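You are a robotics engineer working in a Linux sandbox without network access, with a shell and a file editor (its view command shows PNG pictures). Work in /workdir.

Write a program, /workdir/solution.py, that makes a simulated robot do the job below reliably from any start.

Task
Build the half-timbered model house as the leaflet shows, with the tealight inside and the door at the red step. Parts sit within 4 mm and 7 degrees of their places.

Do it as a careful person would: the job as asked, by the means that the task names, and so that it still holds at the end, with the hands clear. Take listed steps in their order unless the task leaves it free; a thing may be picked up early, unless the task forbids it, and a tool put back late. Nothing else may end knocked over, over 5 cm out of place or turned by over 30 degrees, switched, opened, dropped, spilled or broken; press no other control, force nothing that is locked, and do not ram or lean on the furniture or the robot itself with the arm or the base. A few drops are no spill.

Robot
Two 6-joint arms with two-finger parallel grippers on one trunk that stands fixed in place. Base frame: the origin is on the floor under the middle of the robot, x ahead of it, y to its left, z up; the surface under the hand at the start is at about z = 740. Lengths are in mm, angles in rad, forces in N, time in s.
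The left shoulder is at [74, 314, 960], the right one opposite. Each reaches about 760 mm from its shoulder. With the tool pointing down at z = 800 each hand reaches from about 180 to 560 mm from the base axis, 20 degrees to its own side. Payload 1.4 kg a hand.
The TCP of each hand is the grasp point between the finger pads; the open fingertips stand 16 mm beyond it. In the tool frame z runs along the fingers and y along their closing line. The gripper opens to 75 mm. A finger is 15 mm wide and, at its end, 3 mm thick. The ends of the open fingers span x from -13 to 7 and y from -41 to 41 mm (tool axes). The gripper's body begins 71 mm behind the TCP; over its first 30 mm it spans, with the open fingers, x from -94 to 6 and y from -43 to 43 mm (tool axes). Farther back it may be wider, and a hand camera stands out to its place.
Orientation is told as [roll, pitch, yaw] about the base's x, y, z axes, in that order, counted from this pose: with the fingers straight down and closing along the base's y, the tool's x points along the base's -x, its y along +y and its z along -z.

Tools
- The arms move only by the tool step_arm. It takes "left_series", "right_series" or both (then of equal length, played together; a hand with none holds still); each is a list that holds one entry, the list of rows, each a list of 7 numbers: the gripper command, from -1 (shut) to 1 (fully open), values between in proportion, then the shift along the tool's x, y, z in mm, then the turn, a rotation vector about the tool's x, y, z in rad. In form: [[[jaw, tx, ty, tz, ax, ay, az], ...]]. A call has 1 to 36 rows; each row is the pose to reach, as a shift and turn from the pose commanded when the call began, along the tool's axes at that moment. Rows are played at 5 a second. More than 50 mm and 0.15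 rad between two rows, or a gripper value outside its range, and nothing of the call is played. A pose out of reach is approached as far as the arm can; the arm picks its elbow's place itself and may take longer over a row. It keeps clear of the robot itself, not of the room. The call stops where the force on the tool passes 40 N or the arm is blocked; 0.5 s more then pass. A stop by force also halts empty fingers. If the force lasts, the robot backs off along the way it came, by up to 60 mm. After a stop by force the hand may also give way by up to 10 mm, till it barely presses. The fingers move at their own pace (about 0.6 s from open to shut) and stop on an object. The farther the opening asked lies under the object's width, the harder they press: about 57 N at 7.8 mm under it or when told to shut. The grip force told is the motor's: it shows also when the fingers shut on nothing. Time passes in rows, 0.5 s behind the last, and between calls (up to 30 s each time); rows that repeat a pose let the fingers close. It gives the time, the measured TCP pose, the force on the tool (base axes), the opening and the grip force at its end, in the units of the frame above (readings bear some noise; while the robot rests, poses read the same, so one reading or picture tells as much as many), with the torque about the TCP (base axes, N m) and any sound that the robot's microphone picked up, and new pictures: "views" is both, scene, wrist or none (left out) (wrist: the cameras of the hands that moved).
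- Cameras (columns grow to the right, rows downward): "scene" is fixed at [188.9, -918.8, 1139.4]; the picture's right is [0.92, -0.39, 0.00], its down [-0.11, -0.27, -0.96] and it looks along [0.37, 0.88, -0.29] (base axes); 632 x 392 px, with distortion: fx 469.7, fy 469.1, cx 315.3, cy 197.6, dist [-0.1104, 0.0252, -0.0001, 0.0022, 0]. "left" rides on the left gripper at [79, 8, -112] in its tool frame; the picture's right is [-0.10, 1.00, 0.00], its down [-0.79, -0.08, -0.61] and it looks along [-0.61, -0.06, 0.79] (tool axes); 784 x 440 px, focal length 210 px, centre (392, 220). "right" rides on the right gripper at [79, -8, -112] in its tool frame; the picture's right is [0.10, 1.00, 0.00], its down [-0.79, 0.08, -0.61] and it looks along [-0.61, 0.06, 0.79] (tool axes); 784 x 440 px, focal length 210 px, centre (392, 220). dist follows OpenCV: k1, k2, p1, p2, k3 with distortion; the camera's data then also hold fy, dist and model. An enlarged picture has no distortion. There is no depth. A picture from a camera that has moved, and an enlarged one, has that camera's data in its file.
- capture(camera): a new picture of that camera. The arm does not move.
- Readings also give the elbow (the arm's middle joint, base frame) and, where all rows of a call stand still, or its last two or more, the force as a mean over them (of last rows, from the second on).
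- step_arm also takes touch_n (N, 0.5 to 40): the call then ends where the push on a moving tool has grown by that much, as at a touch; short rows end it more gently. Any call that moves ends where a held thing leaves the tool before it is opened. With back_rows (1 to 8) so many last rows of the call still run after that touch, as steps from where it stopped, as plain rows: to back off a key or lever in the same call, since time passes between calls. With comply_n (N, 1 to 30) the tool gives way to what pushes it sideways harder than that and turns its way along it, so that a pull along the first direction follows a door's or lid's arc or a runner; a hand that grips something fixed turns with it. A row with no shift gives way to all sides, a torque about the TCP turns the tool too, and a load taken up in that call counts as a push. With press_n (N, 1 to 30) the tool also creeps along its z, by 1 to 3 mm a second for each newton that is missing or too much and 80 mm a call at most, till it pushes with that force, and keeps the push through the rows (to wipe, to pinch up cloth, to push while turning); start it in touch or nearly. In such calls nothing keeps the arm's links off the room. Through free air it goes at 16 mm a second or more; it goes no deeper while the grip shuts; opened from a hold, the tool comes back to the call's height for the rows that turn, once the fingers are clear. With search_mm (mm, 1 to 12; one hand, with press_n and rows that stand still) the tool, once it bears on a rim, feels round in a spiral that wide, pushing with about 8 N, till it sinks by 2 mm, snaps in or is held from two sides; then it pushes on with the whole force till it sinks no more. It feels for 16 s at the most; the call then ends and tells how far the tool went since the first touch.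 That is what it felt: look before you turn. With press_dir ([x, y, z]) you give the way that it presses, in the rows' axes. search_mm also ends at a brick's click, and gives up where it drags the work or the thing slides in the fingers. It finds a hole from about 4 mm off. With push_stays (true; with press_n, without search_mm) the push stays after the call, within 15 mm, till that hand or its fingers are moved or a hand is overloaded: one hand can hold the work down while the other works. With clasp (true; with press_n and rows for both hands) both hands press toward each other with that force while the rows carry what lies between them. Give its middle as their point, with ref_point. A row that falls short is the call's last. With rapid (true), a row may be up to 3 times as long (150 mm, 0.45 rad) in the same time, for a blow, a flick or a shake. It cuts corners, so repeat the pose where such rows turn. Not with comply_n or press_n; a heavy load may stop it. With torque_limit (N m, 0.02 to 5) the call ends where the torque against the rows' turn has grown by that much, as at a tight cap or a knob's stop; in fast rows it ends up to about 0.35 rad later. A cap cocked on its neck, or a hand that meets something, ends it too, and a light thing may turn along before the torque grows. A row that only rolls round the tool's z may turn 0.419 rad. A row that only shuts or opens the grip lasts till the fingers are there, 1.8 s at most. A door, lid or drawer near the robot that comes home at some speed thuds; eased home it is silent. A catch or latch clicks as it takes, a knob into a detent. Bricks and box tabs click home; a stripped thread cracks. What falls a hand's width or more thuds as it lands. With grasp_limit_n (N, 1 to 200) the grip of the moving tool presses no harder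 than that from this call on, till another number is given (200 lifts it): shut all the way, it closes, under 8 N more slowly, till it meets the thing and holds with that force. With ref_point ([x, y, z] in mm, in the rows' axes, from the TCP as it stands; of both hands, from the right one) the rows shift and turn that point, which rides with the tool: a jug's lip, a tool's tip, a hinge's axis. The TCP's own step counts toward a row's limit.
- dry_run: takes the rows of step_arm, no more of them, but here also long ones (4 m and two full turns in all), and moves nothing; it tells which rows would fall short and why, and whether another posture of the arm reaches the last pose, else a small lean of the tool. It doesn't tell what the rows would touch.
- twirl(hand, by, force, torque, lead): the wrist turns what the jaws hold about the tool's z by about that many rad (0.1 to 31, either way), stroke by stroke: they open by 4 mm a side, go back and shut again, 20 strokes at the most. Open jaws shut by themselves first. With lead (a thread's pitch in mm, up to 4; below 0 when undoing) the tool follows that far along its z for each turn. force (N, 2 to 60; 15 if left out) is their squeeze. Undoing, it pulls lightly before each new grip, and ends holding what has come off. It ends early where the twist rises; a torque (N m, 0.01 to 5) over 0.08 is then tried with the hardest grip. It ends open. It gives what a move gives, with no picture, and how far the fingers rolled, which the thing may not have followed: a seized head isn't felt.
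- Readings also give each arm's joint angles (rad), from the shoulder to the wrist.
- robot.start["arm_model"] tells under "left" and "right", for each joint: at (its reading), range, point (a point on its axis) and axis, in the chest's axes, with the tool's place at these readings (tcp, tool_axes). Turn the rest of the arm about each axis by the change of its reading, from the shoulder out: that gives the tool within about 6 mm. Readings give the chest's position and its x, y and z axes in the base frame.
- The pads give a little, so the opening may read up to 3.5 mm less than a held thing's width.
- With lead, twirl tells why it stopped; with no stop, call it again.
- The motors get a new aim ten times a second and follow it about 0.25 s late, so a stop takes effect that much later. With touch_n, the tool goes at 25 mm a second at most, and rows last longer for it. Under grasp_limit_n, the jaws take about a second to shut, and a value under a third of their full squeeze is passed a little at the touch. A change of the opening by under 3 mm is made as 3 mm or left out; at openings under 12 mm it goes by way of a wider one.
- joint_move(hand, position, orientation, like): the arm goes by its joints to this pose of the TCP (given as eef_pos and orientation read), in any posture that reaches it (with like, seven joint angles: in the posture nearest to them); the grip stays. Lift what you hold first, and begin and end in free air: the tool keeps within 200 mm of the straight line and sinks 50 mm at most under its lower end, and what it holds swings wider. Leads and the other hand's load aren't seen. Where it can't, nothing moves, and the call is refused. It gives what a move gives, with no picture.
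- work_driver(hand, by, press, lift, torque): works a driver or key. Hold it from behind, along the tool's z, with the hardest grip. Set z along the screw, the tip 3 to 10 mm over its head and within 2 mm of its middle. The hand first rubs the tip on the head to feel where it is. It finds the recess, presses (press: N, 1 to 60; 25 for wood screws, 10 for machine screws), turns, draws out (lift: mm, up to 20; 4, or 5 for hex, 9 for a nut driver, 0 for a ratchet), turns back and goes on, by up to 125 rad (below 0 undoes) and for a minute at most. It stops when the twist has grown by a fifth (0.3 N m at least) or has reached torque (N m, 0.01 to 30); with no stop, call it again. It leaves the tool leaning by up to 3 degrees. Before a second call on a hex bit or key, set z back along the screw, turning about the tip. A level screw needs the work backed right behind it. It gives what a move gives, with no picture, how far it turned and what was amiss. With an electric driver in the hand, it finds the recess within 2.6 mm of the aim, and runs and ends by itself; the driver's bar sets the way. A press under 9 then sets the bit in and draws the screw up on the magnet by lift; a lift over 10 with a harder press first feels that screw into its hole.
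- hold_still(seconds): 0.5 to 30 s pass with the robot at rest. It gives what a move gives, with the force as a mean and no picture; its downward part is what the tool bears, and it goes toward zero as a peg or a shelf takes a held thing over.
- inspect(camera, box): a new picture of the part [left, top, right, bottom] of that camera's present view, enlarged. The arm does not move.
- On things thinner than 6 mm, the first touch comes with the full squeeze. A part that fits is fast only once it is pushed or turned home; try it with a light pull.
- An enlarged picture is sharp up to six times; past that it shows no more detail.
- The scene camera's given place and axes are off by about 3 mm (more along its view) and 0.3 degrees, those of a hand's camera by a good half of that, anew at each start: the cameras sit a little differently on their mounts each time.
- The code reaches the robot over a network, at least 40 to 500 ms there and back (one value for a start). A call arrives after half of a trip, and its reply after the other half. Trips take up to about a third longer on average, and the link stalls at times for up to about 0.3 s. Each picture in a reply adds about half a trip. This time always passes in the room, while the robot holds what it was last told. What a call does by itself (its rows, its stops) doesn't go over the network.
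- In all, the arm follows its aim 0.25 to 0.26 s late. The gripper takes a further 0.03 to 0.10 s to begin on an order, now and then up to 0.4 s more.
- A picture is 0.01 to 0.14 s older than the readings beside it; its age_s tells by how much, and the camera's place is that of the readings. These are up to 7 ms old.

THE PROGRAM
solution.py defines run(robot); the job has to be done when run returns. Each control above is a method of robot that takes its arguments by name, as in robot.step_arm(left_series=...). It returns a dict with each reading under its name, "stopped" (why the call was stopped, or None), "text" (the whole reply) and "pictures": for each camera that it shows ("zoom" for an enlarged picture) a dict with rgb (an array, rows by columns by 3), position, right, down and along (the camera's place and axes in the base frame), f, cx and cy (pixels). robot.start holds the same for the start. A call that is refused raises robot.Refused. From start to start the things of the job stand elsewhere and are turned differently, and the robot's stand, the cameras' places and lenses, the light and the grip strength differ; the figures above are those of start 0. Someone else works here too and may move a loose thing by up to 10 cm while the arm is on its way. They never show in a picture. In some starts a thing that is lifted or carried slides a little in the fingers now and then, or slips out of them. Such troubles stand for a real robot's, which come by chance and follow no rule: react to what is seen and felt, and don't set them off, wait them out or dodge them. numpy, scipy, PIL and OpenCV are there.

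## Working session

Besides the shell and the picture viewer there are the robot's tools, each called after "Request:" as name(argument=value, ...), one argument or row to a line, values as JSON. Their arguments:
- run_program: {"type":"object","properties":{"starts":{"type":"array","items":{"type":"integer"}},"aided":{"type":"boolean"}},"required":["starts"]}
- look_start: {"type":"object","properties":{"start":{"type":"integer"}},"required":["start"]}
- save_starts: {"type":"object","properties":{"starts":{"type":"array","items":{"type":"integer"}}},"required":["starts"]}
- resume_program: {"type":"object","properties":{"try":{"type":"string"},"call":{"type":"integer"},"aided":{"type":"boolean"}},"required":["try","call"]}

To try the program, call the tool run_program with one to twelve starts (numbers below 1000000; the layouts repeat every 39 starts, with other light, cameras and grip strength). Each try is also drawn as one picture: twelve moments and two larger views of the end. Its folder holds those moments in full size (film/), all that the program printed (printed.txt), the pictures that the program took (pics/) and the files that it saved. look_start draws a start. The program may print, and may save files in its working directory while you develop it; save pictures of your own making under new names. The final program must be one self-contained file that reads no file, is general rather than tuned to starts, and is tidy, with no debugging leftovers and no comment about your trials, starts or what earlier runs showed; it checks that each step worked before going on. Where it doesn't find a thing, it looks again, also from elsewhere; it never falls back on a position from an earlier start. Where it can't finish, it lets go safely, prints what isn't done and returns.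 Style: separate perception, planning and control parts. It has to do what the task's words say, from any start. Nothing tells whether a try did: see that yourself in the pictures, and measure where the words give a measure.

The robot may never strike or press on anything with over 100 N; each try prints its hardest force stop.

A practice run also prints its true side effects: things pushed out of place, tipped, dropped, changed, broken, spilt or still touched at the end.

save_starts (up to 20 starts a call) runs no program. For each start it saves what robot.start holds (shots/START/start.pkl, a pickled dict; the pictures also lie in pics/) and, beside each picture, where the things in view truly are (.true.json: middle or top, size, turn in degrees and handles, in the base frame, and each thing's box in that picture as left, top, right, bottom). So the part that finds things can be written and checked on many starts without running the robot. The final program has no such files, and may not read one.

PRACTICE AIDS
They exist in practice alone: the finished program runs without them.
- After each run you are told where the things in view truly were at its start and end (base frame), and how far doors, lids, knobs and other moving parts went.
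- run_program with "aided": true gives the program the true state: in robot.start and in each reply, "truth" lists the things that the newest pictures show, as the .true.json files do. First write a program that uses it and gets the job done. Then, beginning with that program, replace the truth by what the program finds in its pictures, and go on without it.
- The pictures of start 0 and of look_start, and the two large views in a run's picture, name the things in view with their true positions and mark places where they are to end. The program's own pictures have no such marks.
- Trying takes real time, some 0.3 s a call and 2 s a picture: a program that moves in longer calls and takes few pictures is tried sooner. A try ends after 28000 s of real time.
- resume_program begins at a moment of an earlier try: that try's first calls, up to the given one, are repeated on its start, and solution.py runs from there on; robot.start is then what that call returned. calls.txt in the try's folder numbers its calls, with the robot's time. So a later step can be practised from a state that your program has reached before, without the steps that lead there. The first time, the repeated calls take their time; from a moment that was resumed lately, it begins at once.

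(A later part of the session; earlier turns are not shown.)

```bash
cd /workdir && cat src/56_shove.py src/35_search.py; cat dev/state.py dev/snap.py
```

```text
# ======================================================================
# Planning: shoving a thing over the table, with the shut fingertips or with a stick
# ======================================================================

SHOVE_LENGTHS = (40.0, 85.0)
SHOVE_SHARES = np.linspace(0, 1, 7)
SHOVE_GAP = 4.0  # from the fingertips to the wall before they push
YAW_STEPS = 48
TIPS = np.vstack([finger.outline[finger.outline[:, 2] > -35][::2, :3] for finger in FINGERS.values()])
SHOVE_REACH = 735.0
MOST_FETCH_TRIES, MOST_FETCH_PLACES = 1500, 80
TIGHT_ALLOWANCE = 2.5
AWKWARD = 5.0  # a taking that costs more is worth a shove first
LANE = Shape([block(-40, 220, -90, 90, -10, 100, HAND)])  # the room that a leaning hand needs before a part


class Pusher:
    """What shoves: the shut fingertips of either hand, or the foot of a post that one hand holds as a stick."""

    def __init__(self, hand=None, kind=None, place=None):
        self.hand, self.stick = hand, [(kind.hull, place)] if hand else []
        self.tips = np.vstack([TIPS] + [apply(inner, shape.probes) for shape, inner in self.stick])
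        self.reach = SHOVE_REACH + (120 if hand else 30)
        leans = range(0, 91, 10) if hand else (*range(-10, 41, 10), 46, 51, 55, 58, 61)
        self.turns = np.array([rot_y(-lean * DEG) @ rot_x(tilt * DEG) @ rot_z(roll * DEG) @ FINGERS_DOWN
                               for lean in leans for tilt in (-20, 0, 20) for roll in (-90, -70, -45, 0, 45, 70, 90)])


FINGERTIPS = Pusher()


def spot_of(places):
    return places[..., 0, 3] + 1j * places[..., 1, 3]


def pose_key(spots, yaws):
    """Equal for poses on the table that are nearly the same."""
    return np.round(spots / 16) + 100 * np.round(yaws % (2 * np.pi) / (8 * DEG))


def remoteness(places):
    return np.maximum(reach_to(spot_of(places)) - 560, 0) / 14


def reach_to(spots):
    """How far positions, given as complex numbers, lie from the nearer arm."""
    return np.minimum(*(np.abs(spots - complex(*arm_base(side)[:2])) for side in (-1, 1)))


class Shoves:
    """Where each shove takes a kind of thing, in its own frame: positions as complex numbers, and yaws."""

    def __init__(self, kind):
        foot = kind.hull.corners[kind.hull.corners[:, 2] < kind.hull.low[2] + 0.1]
        radius = 0.85 * np.linalg.norm(foot[:, :2], axis=1).max()  # at which the table's friction acts
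        rows = [(*shove, length * np.clip(radius / 45, 0.55, 1)) for shove in kind.shoves for length in SHOVE_LENGTHS]
        self.points, self.headings, self.walls, self.highest, self.lengths = (np.array(column, float) for column in zip(*rows))
        self.contacts = contacts = self.points[:, 0] + 1j * self.points[:, 1]
        ways = np.exp(1j * self.headings)
        spins = (contacts.conj() * ways).imag / radius ** 2 + 1e-9
        self.yaws = np.outer(spins * self.lengths / np.abs(ways + 1j * spins * contacts), SHOVE_SHARES)
        self.spots = (ways / (1j * spins))[:, None] * (np.exp(1j * self.yaws) - 1)
        self.paths = pose(np.stack([self.spots.real, self.spots.imag, 0 * self.yaws], -1), rot_z(self.yaws))

    def efforts(self, numbers, gaps):
        return 0.5 + self.lengths[numbers] / 400 + np.maximum(30 - gaps, 0) / 40


shoves_for = functools.cache(Shoves)


class Shove:
    """One hand's shove. The thing's path and the tool's poses are given in the thing's first frame."""

    def __init__(self, hand, thing, number, tools, tip, approach, retreat):
        self.hand, self.thing, self.contact = hand, thing, number // len(SHOVE_LENGTHS)
        self.path, self.tools, self.tip = shoves_for(thing.kind).paths[number], tools, tip
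        self.approach, self.retreat, self.cost = approach, retreat, np.inf
        self.drags = not shoves_for(thing.kind).walls[number]


def shove_tools(hand, pusher, kind, place, number):
    """For each turn of the tool: its poses along a shove, the same drawn back from the wall, and its touching point."""
    shoves = shoves_for(kind)
    path = place @ shoves.paths[number]
    contacts = apply(path, shoves.points[number])
    ways = path[:, :3, :3] @ rot_z(shoves.headings[number])[:, 0]
    outward = contacts[0] - arm_base(hand.side)
    turns = rot_z(np.arctan2(outward[1], outward[0])) @ pusher.turns
    points = pusher.tips @ np.swapaxes(turns, 1, 2)
    lowest = points[..., 2].min(1)
    ahead = np.where(points[..., 2] <= lowest[:, None] + shoves.walls[number], points @ ways[0], -np.inf)
    touching = ahead > ahead.max(1, keepdims=True) - 1
    touch = (points * touching[..., None]).sum(1) / touching.sum(1)[:, None]
    low = touch[:, 2] - lowest < shoves.highest[number]
    tools = pose(contacts[:, None] - np.c_[touch[:, :2], lowest][low], turns[low])
    return tools, shifted(tools, 1.5 * UP - SHOVE_GAP * ways[:, None]), np.einsum("ni,nij->nj", touch[low], turns[low])


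def rough_shove_costs(room, tools):
    costs = np.maximum(station_costs(room, tools[0], UP, 0), station_costs(room, tools[-1], UP, 0))
    return costs + 1.5 * (1 + tools[0, :, 2, 2]) / (1 - np.cos(45 * DEG))


def hand_for_shove(rooms, thing, place, number, pusher=FINGERTIPS):
    """The best way to carry out a shove on a thing at a given pose; None if neither hand can."""
    shoves, options = shoves_for(thing.kind), []
    for room in rooms:
        distance = np.linalg.norm((apply(place, shoves.points[number]) - arm_base(room.hand.side))[:2])
        futile = (room.hand, number // len(SHOVE_LENGTHS)) in thing.futile
        if distance > pusher.reach or futile or pusher.hand not in (None, room.hand):
            continue
        tools, apart, tips = shove_tools(room.hand, pusher, thing.kind, place, number)
        costs = rough_shove_costs(room, tools)
        options += [(costs[k], room, tools[:, k], apart[:, k], tips[k]) for k in np.flatnonzero(np.isfinite(costs))]
    for _, room, tools, apart, tip in sorted(options, key=lambda option: option[0])[:12]:
        movers = hand_bodies(0) + pusher.stick
        if min(clearance(movers, tools, room.bodies), room.floor_clearance(movers[2:], tools)) > 5:
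            places = place @ shoves.paths[number]
            legs = [empty_leg(room, Body(thing.kind.hull, places[k]), apart[k], [(0.0, 0.0)], pusher.stick) for k in (0, -1)]
            if np.isfinite(legs[0].cost + legs[1].cost):
                return Shove(room.hand, thing, number, inverse(place) @ np.r_[apart[:1], tools[1:]], tip, *legs)
    return None


class Leeway:
    """How much room a kind of thing has on the table, at each position and yaw."""

    def __init__(self, free, kind):
        corners = cv2.convexHull(np.float32(kind.hull.corners[:, :2]))[:, 0] @ (1, 1j)
        rim = np.concatenate([np.linspace(a, b, int(abs(b - a) / 16) + 2) for a, b in zip(corners, np.roll(corners, 1))])
        size, maps = int(np.abs(rim).max() / CELL) + 1, []
        for yaw in np.arange(YAW_STEPS) * 2 * np.pi / YAW_STEPS:
            cells, kernel = np.round(rim * np.exp(1j * yaw) / CELL) + size * (1 + 1j), np.zeros((2 * size + 1,) * 2, np.uint8)
            kernel[cells.real.astype(int), cells.imag.astype(int)] = 1
            maps.append(cv2.erode(np.uint8(np.minimum(free, 255)), kernel))
        self.maps = np.array(maps)

    def at(self, spots, yaws):
        cells = cells_of(np.stack([spots.real, spots.imag], -1))
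        steps = np.rint(yaws * YAW_STEPS / (2 * np.pi)).astype(int) % YAW_STEPS
        return self.maps[steps, cells[..., 0], cells[..., 1]].astype(float)


class Outcomes:
    """Places to which a few shoves bring a thing, each with its effort and the shoves that lead there."""

    def __init__(self, thing, leeway, firsts, rounds, region):
        shoves, self.thing = shoves_for(thing.kind), thing
        spots, yaws = np.array([complex(*thing.pose[:2, 3])]), np.array([yaw_of(thing.pose)])
        efforts, self.routes = np.zeros(1), np.full((1, rounds), -1)
        least_gap, frontier = min(leeway.at(spots, yaws)[0] - 3, 15), np.zeros(1, int)
        for step in range(rounds):
            parents, numbers = (grid.ravel() for grid in np.meshgrid(frontier, firsts if step == 0 else range(len(shoves.spots))))
            new_spots = spots[parents, None] + np.exp(1j * yaws[parents, None]) * shoves.spots[numbers, 2::2]
            new_yaws = yaws[parents, None] + shoves.yaws[numbers, 2::2]
            gaps = leeway.at(new_spots, new_yaws).min(1)
            new_efforts = efforts[parents] + shoves.efforts(numbers, gaps)
            touched = reach_to(spots[parents] + np.exp(1j * yaws[parents]) * shoves.contacts[numbers])
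            new_efforts += np.maximum(touched - SHOVE_REACH + 30, 0) / 40
            good = np.flatnonzero((gaps >= least_gap) & region(new_spots[:, -1]) & ((touched < SHOVE_REACH) | (step == 0)))
            good = good[np.argsort(new_efforts[good])]
            known, routes = len(spots), self.routes[parents[good]]
            routes[:, step] = numbers[good]
            spots, yaws, efforts = np.r_[spots, new_spots[good, -1]], np.r_[yaws, new_yaws[good, -1]], np.r_[efforts, new_efforts[good]]
            kept = np.sort(np.unique(pose_key(spots, yaws), return_index=True)[1])
            spots, yaws, efforts, self.routes = spots[kept], yaws[kept], efforts[kept], np.r_[self.routes, routes][kept]
            frontier = np.random.default_rng(0).permutation(np.arange(known, len(kept)))[:1200]
        self.places = pose(np.c_[spots.real, spots.imag, np.full(len(spots), thing.pose[2, 3])], rot_z(yaws))
        self.efforts, self.gaps = efforts, leeway.at(spots, yaws)

    def sweep(self, number):
        """The poses through which the thing passes on the way to one of the places."""
        places = [self.thing.pose]
        for shove in self.routes[number][self.routes[number] >= 0]:
            places += list(places[-1] @ shoves_for(self.thing.kind).paths[shove, 2::2])
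        return np.array(places)


def possible_shoves(rooms, thing):
    return {number: shove for number in range(len(shoves_for(thing.kind).spots))
            if (shove := hand_for_shove(rooms, thing, thing.pose, number))}


def rough_ease(rooms, kind, places):
    """A guess at what it costs to get a part from each of these places."""
    grips = grips_for(kind)
    tools = places[:, None] @ grips.tools[grips.usual]
    taking = np.min([(station_costs(room, tools, UP, 0) + grips.costs[grips.usual]).min(1) for room in rooms], 0)
    return np.minimum(taking, 5 + remoteness(places))


def plan_fetch(planner, thing, pusher=FINGERTIPS, stuck=False):
    """The first of some shoves that bring a part to where it is easier to take; None if there are none.

    Stuck, the part can't be moved on from where it is, even if it can be taken there.
    """
    if thing.support is not None or thing.pose[2, 2] < 0.99 or not thing.kind.shoves:
        return None
    kind, rooms = thing.kind, [planner.room(hand, [thing]) for hand in planner.world.hands]
    shoves, leeway = shoves_for(kind), Leeway(planner.free_table(planner.standing([thing]), 0), kind)
    least_gap = min(leeway.at(spot_of(thing.pose), yaw_of(thing.pose)) - 3, 15)
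    queue, order, seen = [], itertools.count(), set()

    def taking_cost(place):
        return min(Takings(room, kind, place, 0.0).least_cost() for room in rooms)

    def go_on_from(place, effort, first):
        spots, yaws = spot_of(place) + np.exp(1j * yaw_of(place)) * shoves.spots[:, 2::2], yaw_of(place) + shoves.yaws[:, 2::2]
        gaps = leeway.at(spots, yaws).min(1)
        numbers = np.flatnonzero(gaps >= least_gap)
        efforts = effort + shoves.efforts(numbers, gaps[numbers])
        for number, after, ease in zip(numbers, efforts, rough_ease(rooms, kind, place @ shoves.paths[numbers, -1])):
            heapq.heappush(queue, (after + ease, next(order), after, place, number, first))

    present, best = taking_cost(thing.pose), None
    least = min(np.inf if stuck else present, OUT_OF_REACH + remoteness(thing.pose))
    go_on_from(thing.pose, 0.7, None)
    for _ in range(MOST_FETCH_TRIES):
        if not queue or queue[0][0] > least or len(seen) > MOST_FETCH_PLACES:
            break
        _, _, effort, before, number, first = heapq.heappop(queue)
        place = before @ shoves.paths[number, -1]
        key = pose_key(spot_of(place), yaw_of(place) * (not kind.shape.round_about_z))
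        if key not in seen and (shove := hand_for_shove(rooms, thing, before, number, pusher)):
            seen.add(key)
            go_on_from(place, effort, first or shove)
            taking = taking_cost(place)
            cost = effort + min(taking if taking < present - 1 else np.inf, OUT_OF_REACH + remoteness(place))
            if cost < least:
                best = first or shove
                least = best.cost = cost
    return best


class Raking:
    """A hand takes a post, and shoves a part with it."""

    def __init__(self, thing, post, taking):
        self.thing, self.post, self.taking = thing, post, taking


def plan_raking(planner, thing):
    """How to bring a part nearer that the fingers can't get at; None if no post helps."""
    grips, ways, best = grips_for(CORNER_POST), {}, (np.inf, None)
    for post in planner.world.things:
        if post.kind is CORNER_POST and post.known and not post.built:
            for takings, number in itertools.product(planner.takings(post), np.flatnonzero(grips.plain & (grips.pads[:, 2] > 65))):
                if np.isfinite(takings.costs[number]) and np.isfinite((taking := takings.check(number)).cost):
                    ways.setdefault((taking.hand, round(taking.grip[2, 0], 2)), []).append(Raking(thing, post, taking))
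    for raking in (min(alike, key=lambda each: each.taking.cost) for alike in ways.values()):
        if shove := plan_fetch(planner, thing, Pusher(raking.taking.hand, CORNER_POST, inverse(raking.taking.grip))):
            best = min(best, (shove.cost + raking.taking.cost, raking), key=lambda each: each[0])
    return best[1]


def plan_unblocking(planner, thing):
    """A move that takes a loose part out from between an arm and a part that it can't get at; None if there is none."""
    spot = thing.pose[:3, 3]
    home = min((arm_base(hand.side) - spot for hand in planner.world.hands), key=np.linalg.norm)
    lane = Body(LANE, flat_pose(*spot[:2], TABLE_Z, np.arctan2(home[1], home[0])))
    loose = [each for each in planner.loose_parts()
             if each is not thing and clearance([(each.kind.hull, np.eye(4))], each.pose[None], [lane]) < 0]
    for each in sorted(loose, key=lambda each: gap(each.pose, thing.pose)[0]):
        if move := planner.clearing(each, [lane]) or plan_fetch(planner, each):
            return move
    return None


def plan_move(planner, things, goals):
    """The next move toward having one of some like parts at one of the goals; None if there is none."""
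    for allowance in (0.0, TIGHT_ALLOWANCE):
        planner.allowance = allowance
        if transfer := planner.next_transfer(things, goals):
            return transfer.taking.cost > AWKWARD and plan_fetch(planner, transfer.thing) or transfer
        moves = (plan(planner, thing) for plan in (functools.partial(plan_fetch, stuck=True), plan_raking, plan_unblocking)
                 for thing in things)
        if move := next(filter(None, moves), None):
            return move
    return None
# ======================================================================
# Perception: finding things on the table by their colours
# ======================================================================

# Redness, blueness and brightness (logarithms, against the table's), and how far each may stray.
TINTS = {
    TABLE: ((0.00, 0.00, -0.10), (0.06, 0.07, 0.80)),
    WOOD: ((0.37, -0.11, 0.24), (0.06, 0.06, 0.50)),
    STONE: ((0.20, 0.14, -0.11), (0.045, 0.05, 0.35)),
    RED: ((0.90, -0.01, -0.17), (0.11, 0.08, 0.40)),
    BRASS: ((0.42, -0.52, -0.10), (0.10, 0.25, 0.50)),
    DARK: ((0.35, -0.05, -1.00), (0.14, 0.16, 0.50)),
    TIMBER: ((0.37, 0.04, -0.53), (0.08, 0.07, 0.40)),
    PLASTER: ((0.19, 0.13, 0.55), (0.045, 0.06, 0.40)),
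    BRICK: ((0.58, -0.04, -0.07), (0.11, 0.07, 0.45)),
    GREEN: ((-0.36, -0.10, -0.25), (0.12, 0.07, 0.45)),
    BLUE: ((-0.24, 0.70, 0.00), (0.14, 0.16, 0.45)),
    YELLOW: ((0.30, -0.28, 0.48), (0.07, 0.15, 0.45)),
    WAX: ((0.20, 0.07, 0.38), (0.045, 0.04, 0.50)),
}
HIDDEN_MATCH = np.uint8(80)  # what a point counts for where it can't be seen


def tints_of(logs):
    return np.stack([logs[..., 0] - logs[..., 1], logs[..., 2] - logs[..., 1], (logs[..., 0] + logs[..., 1] + logs[..., 2]) / 3], -1)


def table_tint(picture):
    """The tint of the green table top, which takes out a camera's colour cast."""
    tints = tints_of(picture.logs[::4, ::4]).reshape(-1, 3)
    greenness = -tints[:, 0] - tints[:, 1]
    tint = np.median(tints[greenness >= np.percentile(greenness, 70)], 0)
    for _ in range(4):
        tint = np.median(tints[np.linalg.norm(tints[:, :2] - tint[:2], axis=1) < 0.12], 0)
    return tint


def silhouette(picture, bodies, grow=0):
    """The pixels that shapes cover, which are posed in the camera's frame."""
    mask = np.zeros(picture.size[::-1], np.uint8)
    for shape, place in bodies:
        for solid in shape.solids:
            corners = apply(place, solid.corners)
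            if corners[:, 2].min() > 5:
                pixels = np.clip(picture.project(corners), -5000, 5000)
                cv2.fillConvexPoly(mask, cv2.convexHull(np.rint(pixels).astype(np.int32)), 1)
    return cv2.dilate(mask, np.ones((2 * grow + 1,) * 2, np.uint8)) > 0


class Template:
    """Coloured points on a group that rests on a floor, and bare floor around it."""

    def __init__(self, group, rest, period, count=150):
        rng = np.random.default_rng(0)
        skin = group.skin
        points, normals = apply(rest, skin[:, :3]), skin[:, 3:6] @ rest[:3, :3].T
        odds = skin[:, 7] * (normals[:, 2] > -0.3) * np.where(normals[:, 2] > 0.5, 1.0, 0.6)
        for shape, place in group.posed(rest):
            odds *= shape.depths(apply(inverse(place), points + 0.3 * normals)).min(1) > 0
        colours = skin[:, 6].astype(int)
        odds /= np.sqrt(np.bincount(colours, odds)[colours] + 1e-9)
        chosen = np.searchsorted(np.cumsum(odds), (np.arange(count) + 0.5) / count * odds.sum())
        rim = cv2.convexHull(apply(rest, group.corners)[:, :2].astype(np.float32))[:, 0]
        sides = np.roll(rim, -1, 0) - rim
        lengths = np.linalg.norm(sides, axis=1)
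        side = np.searchsorted(np.cumsum(lengths), (np.arange(count // 4) + 0.5) / (count // 4) * lengths.sum())
        outward = unit(np.c_[sides[side, 1], -sides[side, 0]])
        around = rim[side] + rng.random((len(side), 1)) * sides[side] + 7 * outward
        self.rest, self.period, self.count, self.floor = rest, period, count, apply(rest, group.corners)[:, 2].min()
        points = np.vstack([points[chosen], np.c_[around, np.full(len(side), self.floor)]])
        self.points = np.float32(np.c_[points, np.ones(len(points))])
        self.normals = np.float32(np.vstack([normals[chosen], np.c_[outward, np.full(len(side), 0.3)]]))
        self.colours = np.int32(np.r_[colours[chosen], np.full(len(side), TABLE)])


class ColourView:
    """How well each pixel of a picture matches each colour of the kit, in 255ths."""

    def __init__(self, picture, tint):
        self.picture, self.camera, self.covered, self.clear, self.marks = picture, None, None, None, None
        tints = cv2.split(tints_of(picture.logs) - tint.astype(np.float32))
        self.match = np.zeros((len(COLOURS),) + tints[0].shape, np.uint8)
        for colour, (means, strays) in TINTS.items():
            miss = sum(np.square((tint - mean) / stray) for tint, mean, stray in zip(tints, means, strays))
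            self.match[colour] = 255 * np.exp(-0.25 * miss)
        self.bare = cv2.morphologyEx(self.match[TABLE], cv2.MORPH_CLOSE, np.ones((3, 3), np.uint8)) > 60

    def beyond_table(self, boards):
        """The pixels outside the outline of the bare table and the boards on it."""
        seen = cv2.morphologyEx(np.uint8(self.bare), cv2.MORPH_OPEN, np.ones((13, 13), np.uint8)) | boards
        return cv2.fillConvexPoly(seen, cv2.convexHull(cv2.findNonZero(seen)), 1) == 0 if seen.any() else seen == 0

    def aim(self, camera, covered, boards):
        """Takes the camera's pose, the pixels that are explained already, and those of boards that a part may lie on."""
        self.camera, self.covered = camera, covered | self.beyond_table(boards)
        self.clear = self.bare | boards & (np.maximum(self.match[WOOD], self.match[STONE]) > 90)
        self.match[TABLE] = 255 * self.clear
        marks = np.where(self.covered, HIDDEN_MATCH, self.match)
        marks[WOOD, boards] = HIDDEN_MATCH  # wood before wood tells nothing
        self.marks = np.pad(marks, ((0, 0), (1, 1), (1, 1)), constant_values=HIDDEN_MATCH)

    def scores(self, template, tries):
        """How well the template matches at each x, y and yaw."""
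        cos, sin = np.cos(tries[:, 2]), np.sin(tries[:, 2])
        places = np.zeros((len(tries), 3, 4))
        places[:, 0, 0], places[:, 0, 1], places[:, 1, 0], places[:, 1, 1], places[:, 2, 2] = cos, -sin, sin, cos, 1
        places[:, :, 3] = np.c_[tries[:, :2], np.zeros(len(tries))] - self.camera[:3, 3]
        sight = np.einsum("nij,ni->nj", places[:, :, :3], unit(places[:, :, 3] + (0, 0, TABLE_Z)))
        weights = np.sqrt(np.maximum(np.float32(-sight) @ template.normals.T, 0))
        (cx, cy), f = self.picture.centre + 1.5, self.picture.f
        lens = np.float32(np.array([[f, 0, cx], [0, f, cy], [0, 0, 1]]) @ self.camera[:3, :3].T @ places)
        u, v, depth = (lens[:, k] @ template.points.T for k in range(3))
        depth = np.maximum(depth, 1)
        _, height, width = self.marks.shape
        spots = np.clip(v / depth, 0, height - 1).astype(np.int32) * width + np.clip(u / depth, 0, width - 1).astype(np.int32)
        match = self.marks.ravel()[spots + template.colours * (height * width)] * weights
        on, around = (match[:, part].sum(1) / (255 * weights[:, part].sum(1) + 1e-6)
                      for part in (slice(template.count), slice(template.count, None)))
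        return on * (0.3 + 0.7 * around)

    def seeds(self, template, rng):
        """Random poses that each lay one point of the template on a pixel of its colour."""
        bare = np.float32(self.clear[::2, ::2])
        amid_table = np.minimum(2 * cv2.blur(bare, (31, 31)), 1) ** 2 * (1 - bare)
        tries = []
        for colour in np.unique(template.colours[:template.count]):
            odds = np.cumsum(np.float32(self.match[colour, ::2, ::2]) ** 2 * amid_table * ~self.covered[::2, ::2], dtype=float)
            points = np.repeat(template.points[template.colours == colour], 40, 0)
            spots = np.minimum(np.searchsorted(odds, rng.random(len(points)) * odds[-1]), len(odds) - 1)
            rays = self.picture.rays(2.0 * np.c_[spots % bare.shape[1], spots // bare.shape[1]]) @ self.camera[:3, :3].T
            reach = (points[:, 2] - self.camera[2, 3]) / np.minimum(rays[:, 2], -0.05)
            hits = self.camera[:2, 3] + rays[:, :2] * reach[:, None]
            yaws = rng.random(len(points)) * 2 * np.pi
            arms = (points[:, 0] + 1j * points[:, 1]) * np.exp(1j * yaws)
            tries.append(np.c_[hits[:, 0] - arms.real, hits[:, 1] - arms.imag, yaws])
        return np.vstack(tries)

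    def search(self, template, allowed):
        """The best matching poses, among the positions that the function allows."""
        rng = np.random.default_rng(0)
        tries = self.seeds(template, rng)
        size = np.linalg.norm(template.points[:, :2], axis=1).max()
        for keep, step in ((24, 0.14), (14, 0.08), (10, 0.05), (8, 0.025), (6, 0.0)):
            tries = tries[allowed(np.c_[tries[:, :2], np.full(len(tries), template.floor)])]
            if not len(tries):
                return []
            scores, best = self.scores(template, tries), []
            while len(best) < keep and scores.max() > 0:
                top = scores.argmax()
                best.append(np.r_[tries[top], scores[top]])
                turned = np.abs(wrap(tries[:, 2] - tries[top, 2], template.period))
                scores[np.hypot(*(tries[:, :2] - tries[top, :2]).T) + size * turned < 0.5 * size] = 0
            best = np.array(best).reshape(-1, 4)
            jitter = rng.normal(size=(50 * len(best), 3)) * step * np.array([size, size, 1.5])
            tries = np.vstack([best[:, :3], np.repeat(best[:, :3], 50, 0) + jitter])
        return [(score, flat_pose(x, y, 0, yaw) @ template.rest) for x, y, yaw, score in best]
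exec(open('/workdir/dev/snap.py').read().split("if __name__")[0])
def state(d,n=None):
    """planner as it was before the step at call n (None: the last)"""
    fs=sorted(glob.glob(f'/workdir/{d}/state/*.pkl')); f=fs[-1] if n is None else f'/workdir/{d}/state/{n:04d}.pkl'
    W,_,waiting,arms,cams=U(open(f,'rb')).load(); G=next(g for x in fs[::-1] if x<=f and (g:=U(open(x,'rb')).load()[1])); G.outlooks=[]
    PL=Planner(W); PL.ground=G; PL.waiting=waiting; return W,PL
def fp(p): return '(%.0f,%.0f,%.0f y%.0f)'%(*p[:3,3],yaw_of(p)/DEG)
def why(PL,t,goals):
    for tk in PL.takings(t):
        ok=np.flatnonzero(np.isfinite(tk.costs)); good=[k for k in ok[:80] if np.isfinite(tk.check(k).cost)]
        print(t.kind.name,fp(t.pose),tk.room.hand.name,'rough',len(ok),'approach',sum(np.isfinite(x.approach.cost) for x in tk.checked.values()),'good',[(int(k),round(tk.costs[k],1)) for k in good][:8])
        for g in goals:
            S=Settings(tk.room,t.kind,g); ok=np.argwhere(np.isfinite(S.costs))[:80]; good=[(int(k),round(S.costs[u,k],1)) for u,k in ok if np.isfinite(S.check(u,k).cost)]
            print('   set',fp(g.pose),'rough',len(ok),'entry',sum(np.isfinite(x.entry.cost) for x in S.checked.values()),good[:8])
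def goals_of(W,kind): return [Goal(W.things[0],pl,kind.depth,True) for st in LEAFLET for k,pl in st if k is kind]
exec(open('/workdir/dev/plan.py').read().split("def lean")[0])
def snap(run,n):
    n=min((int(f[-8:-4]) for f in glob.glob(f'/workdir/runs/{run}/snap/*.pkl')),key=lambda k:abs(k-n-.1))
    W,name,d,truth=U(open(f'/workdir/runs/{run}/snap/{n:04d}.pkl','rb')).load()
    d['rgb']=cv2.imdecode(d['rgb'],1); h=[h for h in W.hands if h.name==name][0]
    return W,h,View(Picture(d),h),truth
def wire(im,v,W,things=None,col=(0,255,255),sc=1):
    S=Sight(W); cam=v.hand.camera
    for t in things or W.things:
        e=Edges(v.picture,Group([(t.kind.shape,np.eye(4))]),inverse(cam.pose)@t.pose,S.bodies(cam,[t])+[(TABLE_TOP,inverse(cam.pose))],900)
        for p in e.pixels: cv2.circle(im,tuple(int(a) for a in np.rint(((p+.5)*sc-.5)*8)),4,col,-1,cv2.LINE_AA,3)
    return im
if __name__=='__main__':
    ims=[]; run=sys.argv[1]
    for a in sys.argv[2:]:
        raw=a.endswith('r'); n=int(a.rstrip('r')); W,h,v,tr=snap(run,n); im=show(v.picture)
        if not raw: wire(im,v,W)
        cv2.putText(im,f'{n}',(5,20),0,.7,(255,255,255),2); ims.append(im)
    tile(ims,2)
```

```bash
cd /workdir && for d in runs/01[5789]_start* runs/02[15]_start*; do n=$(grep -ciE "left the (fingers|tool)|slipped|leaves the tool|has left|lost its" $d/printed.txt 2>/dev/null); if [ "$n" != "0" ]; then echo "$d: $(grep -iE "left the|slipped|leaves the tool|has left|lost its" $d/printed.txt | cut -c1-110 | tr '\n' '|') => $(tail -n 1 $d/printed.txt | cut -c1-80)"; fi; done; echo; cat runs/02[15]_start*/printed.txt | grep Setback | sed 's/[0-9.]\+/N/g' | sort | uniq -c | sort -rn | cut -c1-170
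```

```text
runs/015_start16: built 0 t 54 pics 8 cpu 10 44s the right arm stopped: stopped in row 4 (right hand): the held thing left the t| => built 0 t 54 pics 8 cpu 10 44s the right arm stopped: stopped in row 4 (right ha
runs/015_start17: built 0 t 64 pics 8 cpu 10 39s the right arm stopped: stopped in row 34 (right hand): the held thing left the | => built 0 t 64 pics 8 cpu 10 39s the right arm stopped: stopped in row 34 (right h
runs/015_start20: built 0 t 46 pics 8 cpu 9 36s the right arm stopped: stopped in row 10 (right hand): the held thing left the t| => built 0 t 46 pics 8 cpu 9 36s the right arm stopped: stopped in row 10 (right ha
runs/015_start24: built 0 t 44 pics 6 cpu 8 38s the left arm stopped: stopped in row 9 (left hand): the held thing left the tool| => built 0 t 44 pics 6 cpu 8 38s the left arm stopped: stopped in row 9 (left hand)
runs/015_start25: built 0 t 88 pics 12 cpu 12 64s the left arm stopped: stopped in row 14 (left hand): the held thing left the t| => built 0 t 88 pics 12 cpu 12 64s the left arm stopped: stopped in row 14 (left ha
runs/019_start70: built 20 t 1500 pics 292 cpu 280 1118s right arm stopped: stopped in row 5 (right hand): the held thing left t| => built 20 t 1500 pics 292 cpu 280 1118s right arm stopped: stopped in row 5 (righ
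runs/019_start81: built 20 t 1335 pics 267 cpu 242 stopped in row 5 (right hand): the held thing left the tool; the commanded po| => built 20 t 1335 pics 267 cpu 242 stopped in row 5 (right hand): the held thing l
runs/021_start141: built 20 t 1278 pics 246 cpu 254 232s left arm stopped: stopped in row 1 (left hand): the held thing left the | => built 20 t 1278 pics 246 cpu 254 232s left arm stopped: stopped in row 1 (left h
runs/021_start143: built 20 t 1509 pics 254 cpu 301 41s right arm stopped: stopped in row 5 (right hand): the held thing left the| => built 20 t 1509 pics 254 cpu 301 41s right arm stopped: stopped in row 5 (right 
runs/025_start166: built 18 t 1851 pics 285 cpu 326  left arm stopped: out of reach. | 1747s left arm stopped: stopped in row 5 (| => built 18 t 1851 pics 285 cpu 326  left arm stopped: out of reach. | 1747s left a
runs/025_start171: built 20 t 1233 pics 243 cpu 274 1123s right arm stopped: stopped in row 5 (right hand): the held thing left t| => built 20 t 1233 pics 243 cpu 274 1123s right arm stopped: stopped in row 5 (righ
runs/025_start189: built 20 t 1617 pics 224 cpu 276 1371s right arm stopped: stopped in row 8 (right hand): the held thing left t| => built 20 t 1617 pics 224 cpu 276 1371s right arm stopped: stopped in row 8 (righ

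      1 built N t N pics N cpu N e is no way to build the gable inN | Ns Setback: there is no way to build the gable inN | Ns Setback: there is no way to build the gable 
      1 built N t N pics N cpu N Ns Setback: there is no way to build the roof half inN | Ns Setback: there is no way to build the roof half inN | Ns Setback: there is no
      1 built N t N pics N cpu N  | Ns roof half isn't where it wasN | Ns roof half isn't where it wasN | Ns roof half isn't where it wasN | Ns roof half isn't where it w
```

```bash
cd /workdir && cat dev/hook.py; cat src/30_vision.py
```

```text
# ---------------- development only: logging ----------------
import pickle as _pickle, time as _time, traceback as _tb, os as _os, builtins as _bi
class _P(_pickle.Pickler):
    def persistent_id(s,o): return o.name if isinstance(o,Kind) else '#'+o.__name__ if isinstance(o,type) and o.__module__==Kind.__module__ else None
class _Dev: t=0.0; n=0; pics=0; calls=[]; builder=None; out=None; snap=True; truth=None; said=[]
def _tr(*a):
    _Dev.out.write(f'{_Dev.t:6.1f} c{_Dev.n:<4d}'+' '.join(str(x) for x in a)+'\n'); _Dev.out.flush()
def print(*a): _tr('PRINT',*a); _Dev.said.append(f'{_Dev.t:.0f}s '+' '.join(map(str,a)))
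def _v(x,d=1): return '['+' '.join(f'{a:.{d}f}' for a in x)+']'
def _tw(T): t=pose_twist(T); return _v(t[:3])+_v(t[3:]/DEG)
def _f(p): return '(%.0f,%.0f,%.0f y%.0f)'%(*p[:3,3],yaw_of(p)/DEG)
class _Proxy:
    def __init__(s,r): s._r=r; s.start=r.start; s.Refused=r.Refused
    def __getattr__(s,name):
        def call(**k):
            try: r=getattr(s._r,name)(**k)
            except s.Refused as e: _tr('REFUSED',name,e); raise
            _Dev.n+=1; _Dev.t=r.get('time_s',_Dev.t)
            if r.get('truth'): _Dev.truth=r['truth']
            if r.get('stopped'): _tr('STOPPED',r['stopped'])
            snd=[l for l in r.get('text','').split('\n') if 'sound' in l.lower() or 'heard' in l.lower()]
            if snd: _tr('SOUND',snd)
            if name=='inspect': _Dev.last=r['pictures']['zoom']
            _Dev.calls.append(dict(n=_Dev.n,name=name,args=k,reply={a:b for a,b in r.items() if a!='pictures'}))
            return r
        return call
def _wrap(cls,name,before=None,after=None):
    f=getattr(cls,name)
    def g(*a,**k):
        if before: before(*a,**k)
        r=f(*a,**k)
        if after: after(r,*a,**k)
        return r
    setattr(cls,name,g)
def _snap(v,c,box):
    _Dev.pics+=1
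    if _Dev.snap:
        _os.makedirs('snap',exist_ok=True); d=dict(_Dev.last); d['rgb']=cv2.imencode('.png',d['rgb'],[cv2.IMWRITE_PNG_COMPRESSION,1])[1]
        with open(f'snap/{_Dev.n:04d}.pkl','wb') as f: _P(f).dump((c.world,c.hand.name,d,_Dev.truth))
    _tr('  view',c.hand.name,f'zoom {v.picture.f/210:.1f}')
_wrap(Camera,'view',after=_snap)
_wrap(Arm,'send',after=lambda r,a,*x,**k:_Dev.calls[-1].update(side=a.hand.name,command=joints_for(a.command,a.hand.side),read=a.hand.read_joints,true=a.hand.joints,sag=a.support))
def _fit(fit,s,v,t,cov=None):
    if _Dev.job.planner.ground is not None:
        _tr(f'    fit {t.kind.name} q{fit.quality:.2f} n{fit.count}',_tw(inverse(t.pose)@v.hand.camera.pose@fit.place),'' if cov is None else 'wide')
_wrap(Sight,'fit',after=_fit)
_wrap(Arm,'settle',after=lambda r,a,tool,point=(0,0,0),*x,**k:_tr('  settle miss',_v(apply(a.hand.pose,point)-apply(tool,point)),_v(rot_log(a.hand.pose[:3,:3]@tool[:3,:3].T)/DEG),'sag',_v(a.support)))
def _pressed(r,a,tools,force,point=(0,0,0)):
    rep=_Dev.calls[-1]['reply']; _Dev.calls[-1]['press']=force
    if not _Dev.job.crew.held(a.hand): _tr('  push',_v(force[-1]),'miss',_v(apply(a.hand.pose,point)-apply(tools[-1],point)),_v(rot_log(a.hand.pose[:3,:3]@tools[-1][:3,:3].T)/DEG,0),'F',rep[a.hand.name+'_force'])
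_wrap(Arm,'press',after=_pressed)
_wrap(Insertion,'lower',after=lambda r,i,h,f=0:_tr('  press',len(h),f'to {h[-1]:.1f} f{f}',_tw(i.offset),'aim',_v(i.aside[:2]),_v(i.trim[:2]),'w',i.arm.hand.opening))
_wrap(Arm,'set_jaw',after=lambda r,a,o,**k:_tr('  jaw',f'{o:.0f} ->',a.hand.opening,'grip',_Dev.calls[-1]['reply'].get(a.hand.name+'_grasp_force')))
_wrap(Arm,'glide',after=lambda r,a,*t,**k:_tr('  glide miss',_v(a.hand.pose[:3,3]-t[-1][:3,3]),'w',a.hand.opening))
_wrap(Arm,'travel',after=lambda r,a,c,*x,**k:_tr('  travel',a.hand.name,len(c),_v(a.hand.pose[:3,3],0),'w',a.hand.opening))
_wrap(Room,'route',after=lambda r,*a:r[1]>0 and _tr('  ROUTE DIP %.0f'%r[1]))
_wrap(Job,'__init__',after=lambda r,b,robot:setattr(_Dev,'job',b))
def _dump(name):
    j=_Dev.job; g=j.planner.ground; o,g.outlooks=g.outlooks,[]
    with open(name,'wb') as f: _P(f).dump((j.world,g))
    g.outlooks=o
def _surveyed(r,b):
    _tr('SURVEY',*[t.kind.name[:6]+_f(t.pose) for t in b.world.things if t.support is None]); _dump('world.pkl')
_wrap(Lookout,'survey',after=_surveyed)
_wrap(Lookout,'search',before=lambda l,t,*a:_tr('SEARCH',t.kind.name,_f(t.pose)),after=lambda r,l,t,*a:_tr('FOUND',t.kind.name,_f(t.pose),'up',_v(t.pose[2,:3])))
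def _sh(b,s): _Dev.meant=s.thing.pose@s.path[-1]; _tr('SHOVE',s.thing.kind.name,s.hand.name,_f(s.thing.pose),'->',_f(_Dev.meant),f'lean {np.arccos(-s.tools[0][2,2])/DEG:.0f}')
_wrap(Builder,'shove',before=_sh,after=lambda r,b,s:_tr('SHOVED',_f(s.thing.pose),'off',_v((s.thing.pose-_Dev.meant)[:2,3],0),'%.0f'%(yaw_of(inverse(_Dev.meant)@s.thing.pose)/DEG)))
_wrap(Builder,'take',before=lambda b,t,k:_tr('TAKE',t.kind.name,k.hand.name,_f(t.pose),f'cost {k.cost:.1f} lean {np.arccos(-(t.pose@k.station)[2,2])/DEG:.0f} slack {gap(k.grip,k.station)[1]/DEG:.0f}','grip',_v(apply(k.grip,(0,0,PAD))),f'cpu {_time.process_time():.0f}'))
_wrap(Builder,'set_down',before=lambda b,t,s:_tr('SET',t.kind.name,_f(s.goal.pose),f'cost {s.cost:.1f} lean {np.arccos(-(s.goal.pose@inverse(t.place))[2,2])/DEG:.0f}','' if s.goal.final else 'REST'),after=lambda r,b,t,s:_tr('DONE',t.kind.name,_tw(inverse(s.goal.pose)@t.pose)))
_wrap(Lookout,'sight_work',after=lambda r,b,h,t,g,*a:_tr('  work',_tw(inverse(b.world.seat_pose(t.kind,g))@t.pose),'seat',_v((inverse(g.pose)@b.world.seat_pose(t.kind,g))[:2,3]),'sd',_v(np.sqrt(np.diag(b.world.doubt(t,g.support)))*[1,1,1,57,57,57],2)))
def _state(j,*a):
    """the state before each move, for resume_program"""
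    _os.makedirs('state',exist_ok=True); g=j.planner.ground; o,g.outlooks=g.outlooks,[]
    arms={h.name:{k:v for k,v in vars(a).items() if k not in('robot','world','hand')} for h,a in j.crew.arms.items()}
    cams={h.name:(c.mount,c.full.f,c.full.centre,c.full.size) for h,c in j.crew.cameras.items()}
    with open(f'state/{_Dev.n:04d}.pkl','wb') as f: _P(f).dump((j.world,g if _Dev.ground_saved!=len(o) else None,j.planner.waiting,arms,cams))
    _Dev.ground_saved=len(o); g.outlooks=o
_Dev.ground_saved=False
_wrap(Job,'attempt',before=_state)
_run=run
def run(robot):
    _Dev.out=open('trace.txt','w')
    try: _run(_Proxy(robot))
    except Exception: _tr(_tb.format_exc()); _Dev.said.append(_tb.format_exc()[-400:])
    finally:
        _pickle.dump(_Dev.calls,open('calls.pkl','wb'))
        _tr('END'); _bi.print(f'built {sum(t.built for t in _Dev.job.world.things)} t {_Dev.t:.0f} pics {_Dev.pics} cpu {_time.process_time():.0f}',' | '.join(_Dev.said).replace('Setback: the ','')[-330:])
# ======================================================================
# Perception: fitting a known shape to the edges in a picture
# ======================================================================

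LOG_COLOURS = np.log(np.array(list(COLOURS.values()), float) + 10)


class Lens:
    """A pinhole camera; pixel coordinates count from the middle of the first pixel."""

    def __init__(self, f, centre, size):
        self.f, self.centre, self.size = f, centre, size

    def project(self, points):
        return self.f * points[..., :2] / np.maximum(points[..., 2:], 1e-3) + self.centre

    def rays(self, pixels):
        return np.c_[(pixels - self.centre) / self.f, np.ones(len(pixels))]

    def shows(self, pixels, margin=3):
        u, v = pixels[..., 0], pixels[..., 1]
        return (u > margin) & (v > margin) & (u < self.size[0] - 1 - margin) & (v < self.size[1] - 1 - margin)


class Picture(Lens):
    def __init__(self, data):
        self.rgb = np.ascontiguousarray(data["rgb"])
        super().__init__(float(data["f"]), np.array([data["cx"], data["cy"]]) - 0.5, np.array(self.rgb.shape[1::-1]))
        axes = np.c_[data["right"], data["down"], data["along"]]
        self.told = pose(data["position"], Rotation.from_matrix(axes).as_matrix())
        self.light = cv2.GaussianBlur(self.rgb.astype(np.float32) + 10, (0, 0), 0.7)
        self.logs = np.log(self.light)


def sample(image, pixels):
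    grid = np.ascontiguousarray(pixels, np.float32)
    return cv2.remap(image, grid, None, cv2.INTER_LINEAR, borderMode=cv2.BORDER_REPLICATE)


def cast_scene(scene, rays):
    """Depth and colour along camera rays, for shapes posed in the camera's frame."""
    depth = np.full(len(rays), np.inf)
    colour = np.full(len(rays), UNKNOWN)
    ways = unit(rays)
    for shape, place in scene:
        middle = apply(place, shape.middle)
        near = np.flatnonzero(middle @ middle - np.maximum(ways @ middle, 0) ** 2 < shape.radius ** 2)
        if len(near):
            reach, hit = shape.cast(inverse(place)[:3, 3], rays[near] @ place[:3, :3])
            first = reach < depth[near]
            depth[near[first]], colour[near[first]] = reach[first], hit[first]
    return depth, colour


class Edges:
    """The edge points of a group that a picture should show, and what it shows beside them."""

    def __init__(self, picture, group, place, others, count=500):
        rows = group.outline
        sight = rows[:, :3] - inverse(place)[:3, 3]
        left, right = (sight * rows[:, 6:9]).sum(1) < 0, (sight * rows[:, 9:12]).sum(1) < 0
        sharp = (rows[:, 6:9] * rows[:, 9:12]).sum(1) < 0.85
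        points = apply(place, rows[:, :3])
        keep = np.where(sharp, left | right, left ^ right) & (points[:, 2] > 25)
        keep &= picture.shows(picture.project(points))
        rows, points = rows[keep], points[keep]
        pixels = picture.project(points)
        along = picture.project(points + rows[:, 3:6] @ place[:3, :3].T * 0.1) - pixels
        lengths = np.linalg.norm(along, axis=1) * 10 * rows[:, 12]
        self.pitch = max(3.0, lengths.sum() / (2 * count))
        keep = np.diff(np.floor(np.r_[0, np.cumsum(lengths)] / self.pitch)) > 0
        rows, points, pixels, along = rows[keep], points[keep], pixels[keep], unit(along[keep])
        normals = np.c_[-along[:, 1], along[:, 0]]

        beside = np.vstack([pixels, pixels - 1.5 * normals, pixels + 1.5 * normals])
        depth, colour = cast_scene(group.posed(place) + others, picture.rays(beside))
        depth, colour = depth.reshape(3, -1), colour.reshape(3, -1)
        before, after = (points[:, 2] / depth[1:] - 1) * picture.f
        printed = (colour[1] != colour[2]) & (np.abs(after - before) < 12)  # a print at a grazing angle tells nothing
        keep = (depth[0] > points[:, 2] - 0.4) & (printed | (np.abs(before + after) > 0.3))
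        keep &= (colour[1:] != HAND).all(0)

        self.picture = picture
        self.rows, self.pixels, self.normals = rows[keep], pixels[keep], normals[keep]
        self.colours = colour[1:, keep]
        self.contrast = LOG_COLOURS[self.colours[1]] - LOG_COLOURS[self.colours[0]]
        self.contrast[(self.colours == UNKNOWN).any(0)] = 0
        points = points[keep]
        self.gradient = picture.f / points[:, 2:] * np.c_[
            self.normals, -(self.normals * points[:, :2]).sum(1) / points[:, 2]] @ place[:3, :3]
        self.jacobian = np.c_[self.gradient, np.cross(self.rows[:, :3], self.gradient)]
        self.jacobian[:, 5] *= not group.round_about_z
        self.trust = np.clip(np.linalg.norm(self.contrast, axis=1) / 0.6, 0.35, 1.0)

    def evidence(self, reach, near=False):
        """How much the picture looks like each edge, from -reach to reach pixels across it."""
        steps = np.arange(-reach - 2, reach + 3)
        line = self.pixels[:, None] + steps[:, None] * self.normals[:, None]
        along = np.c_[self.normals[:, 1], -self.normals[:, 0]][:, None]
        profile = sum(sample(self.picture.light, line + k * along) for k in (-2.4, -1.2, 0, 1.2, 2.4))
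        # A logarithm draws an edge toward its dark side, so an edge that is near gets one fixed scale.
        profile = profile / profile[:, reach - 2:reach + 7].mean(1, keepdims=True) if near else np.log(profile)
        change = profile[:, 2:] - profile[:, :-2]
        change = (change[:, :-2] + 2 * change[:, 1:-1] + change[:, 2:]) / 3

        # Shade changes brightness but not hue, so the two are judged apart.
        bright = change.mean(2)
        hue = change - bright[..., None]
        want_bright = self.contrast.mean(1)
        want_hue = self.contrast - want_bright[:, None]
        hue_size = np.linalg.norm(want_hue, axis=1)[:, None]
        hue_match = np.einsum("nkc,nc->nk", hue, unit(want_hue))
        sure = np.clip(np.abs(want_bright) / 0.6, 0, 1)[:, None]
        signed = bright * np.where(want_bright < 0, -1, 1)[:, None]
        strength = np.maximum(signed, -signed * (1 - sure))
        by_hue = np.clip(hue_size / 0.25, 0, 1)
        strength = np.maximum(strength * (1 - 0.6 * by_hue) + 2.5 * by_hue * hue_match, 0)
        strength *= self.picture.shows(line[:, 2:-2], 1)
        return strength


def find_peaks(strength, most=4):
    """The strongest local maxima of each row: sub-pixel offsets from its middle, and merits."""
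    a, b, c = strength[:, :-2], strength[:, 1:-1], strength[:, 2:]
    height = np.where((b > a) & (b >= c), b, 0)
    order = np.argsort(-height, axis=1)[:, :most]
    a, b, c, height = (np.take_along_axis(v, order, 1) for v in (a, b, c, height))
    offset = order + 1 - strength.shape[1] // 2 + 0.5 * (a - c) / np.minimum(a - 2 * b + c, -1e-6)
    merit = height ** 2 / (height ** 2 + 0.07 ** 2) * np.sqrt(height / (height[:, :1] + 1e-6))
    return np.where(height > 0, offset, 1e3), merit


def search_twist(edges, covariance, mean, rng):
    """The small motion that lays the most edges on the picture's, by a narrowing random search."""
    root = np.linalg.cholesky(covariance + 1e-12 * np.eye(6))
    sway = np.linalg.norm(edges.jacobian @ root, axis=1)
    reach = int(np.clip(3 * np.percentile(sway, 90) + 4, 6, 90))
    strength = edges.evidence(reach)
    crest = strength >= cv2.dilate(strength, np.ones((1, 5), np.uint8))
    merit = np.where(crest, strength ** 2 / (strength ** 2 + 0.1 ** 2), 0) * edges.trust[:, None]
    pick = np.arange(0, len(merit), max(1, len(merit) // 220))
    merit, effect, start = merit[pick], edges.jacobian[pick] @ root, edges.jacobian[pick] @ mean
    sizes, axes = np.linalg.eigh(effect.T @ effect / len(pick))
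    steps = np.arange(merit.shape[1])
    tries = rng.normal(size=(2500, 6)) * 1.15
    tries[0] = 0
    blur = max(1.2, np.median(sway) / 3.5)
    while True:
        field = np.zeros((len(merit), len(steps) + 2))
        for k in range(-int(2.5 * blur), int(2.5 * blur) + 1):
            moved = merit[:, np.clip(steps + k, 0, len(steps) - 1)]
            field[:, 1:-1] = np.maximum(field[:, 1:-1], moved * np.exp(-0.5 * (k / blur) ** 2))
        for _ in range(2):
            at = np.clip(np.rint(tries @ effect.T + start).astype(int) + reach + 1, 0, len(steps) + 1)
            score = field[np.arange(len(pick)), at].mean(1) - 0.004 * (tries ** 2).sum(1)
            best = tries[np.argsort(-score)[:60]]
            jitter = np.minimum(0.6 * blur / np.sqrt(np.maximum(sizes, 1e-9)), 0.45)
            tries = np.vstack([best, np.repeat(best, 14, 0) + rng.normal(size=(840, 6)) * jitter @ axes.T])
        if blur <= 1.2:
            return mean + root @ best[0]
        blur = max(1.2, blur / 1.8)


class Fit:
    """A shape's pose in the camera's frame, with what the edges alone tell of it."""

    def __init__(self, place, edges=None, information=None, pull=None, quality=0.0):
        self.place, self.edges, self.quality = place, edges, quality
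        self.information, self.pull = information, pull  # for a twist in the shape's frame
        self.count = 0 if edges is None else len(edges.pixels)


def fit_edges(picture, group, guess, covariance, others, start=None):
    """Refines a guessed pose in the camera's frame, where the others may hide parts of the group."""
    rng = np.random.default_rng(0)
    prior = np.linalg.inv(covariance + np.diag([1e-6] * 3 + [1e-10] * 3))
    place = guess if start is None else start

    for stage in range(2 if start is None else 0):
        edges = Edges(picture, group, place, others)
        if len(edges.pixels) < 12:
            return Fit(guess)
        room = covariance
        if stage:
            room = np.linalg.inv(prior + edges.jacobian.T @ edges.jacobian / len(edges.pixels) / 12)
        place = place @ twist_pose(search_twist(edges, room, np.zeros(6), rng))

    for widths in ((2.5, 1.8, 1.3), (1.3, 1.0, 0.8), (0.8, 0.8, 0.8)):
        edges = Edges(picture, group, place, others)
        if len(edges.pixels) < 12:
            return Fit(guess)
        offsets, merits = find_peaks(edges.evidence(7, True))
        drift = pose_twist(inverse(guess) @ place)
        twist = np.zeros(6)
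        for width in widths:
            miss = offsets - (edges.jacobian @ twist)[:, None]
            odds = merits * np.exp(-0.5 * (miss / width) ** 2)
            share = odds / (odds.sum(1, keepdims=True) + 0.12)
            weight = edges.trust * min(1.0, edges.pitch / 12) / max(0.5, width * 0.6) ** 2
            information = edges.jacobian.T @ (edges.jacobian * (weight * share.sum(1))[:, None])
            pull = edges.jacobian.T @ (weight * (share * offsets).sum(1))
            twist = np.linalg.solve(information + prior, pull - prior @ drift)
        place = place @ twist_pose(twist)
    edges.miss, edges.match = (share * miss).sum(1) / (share.sum(1) + 1e-9), share.sum(1)
    edges.found = (merits * np.exp(-0.5 * (miss / 1.2) ** 2)).max(1)
    quality = float(edges.found @ edges.trust / edges.trust.sum())
    return Fit(place, edges, information, pull - information @ twist, quality)
```

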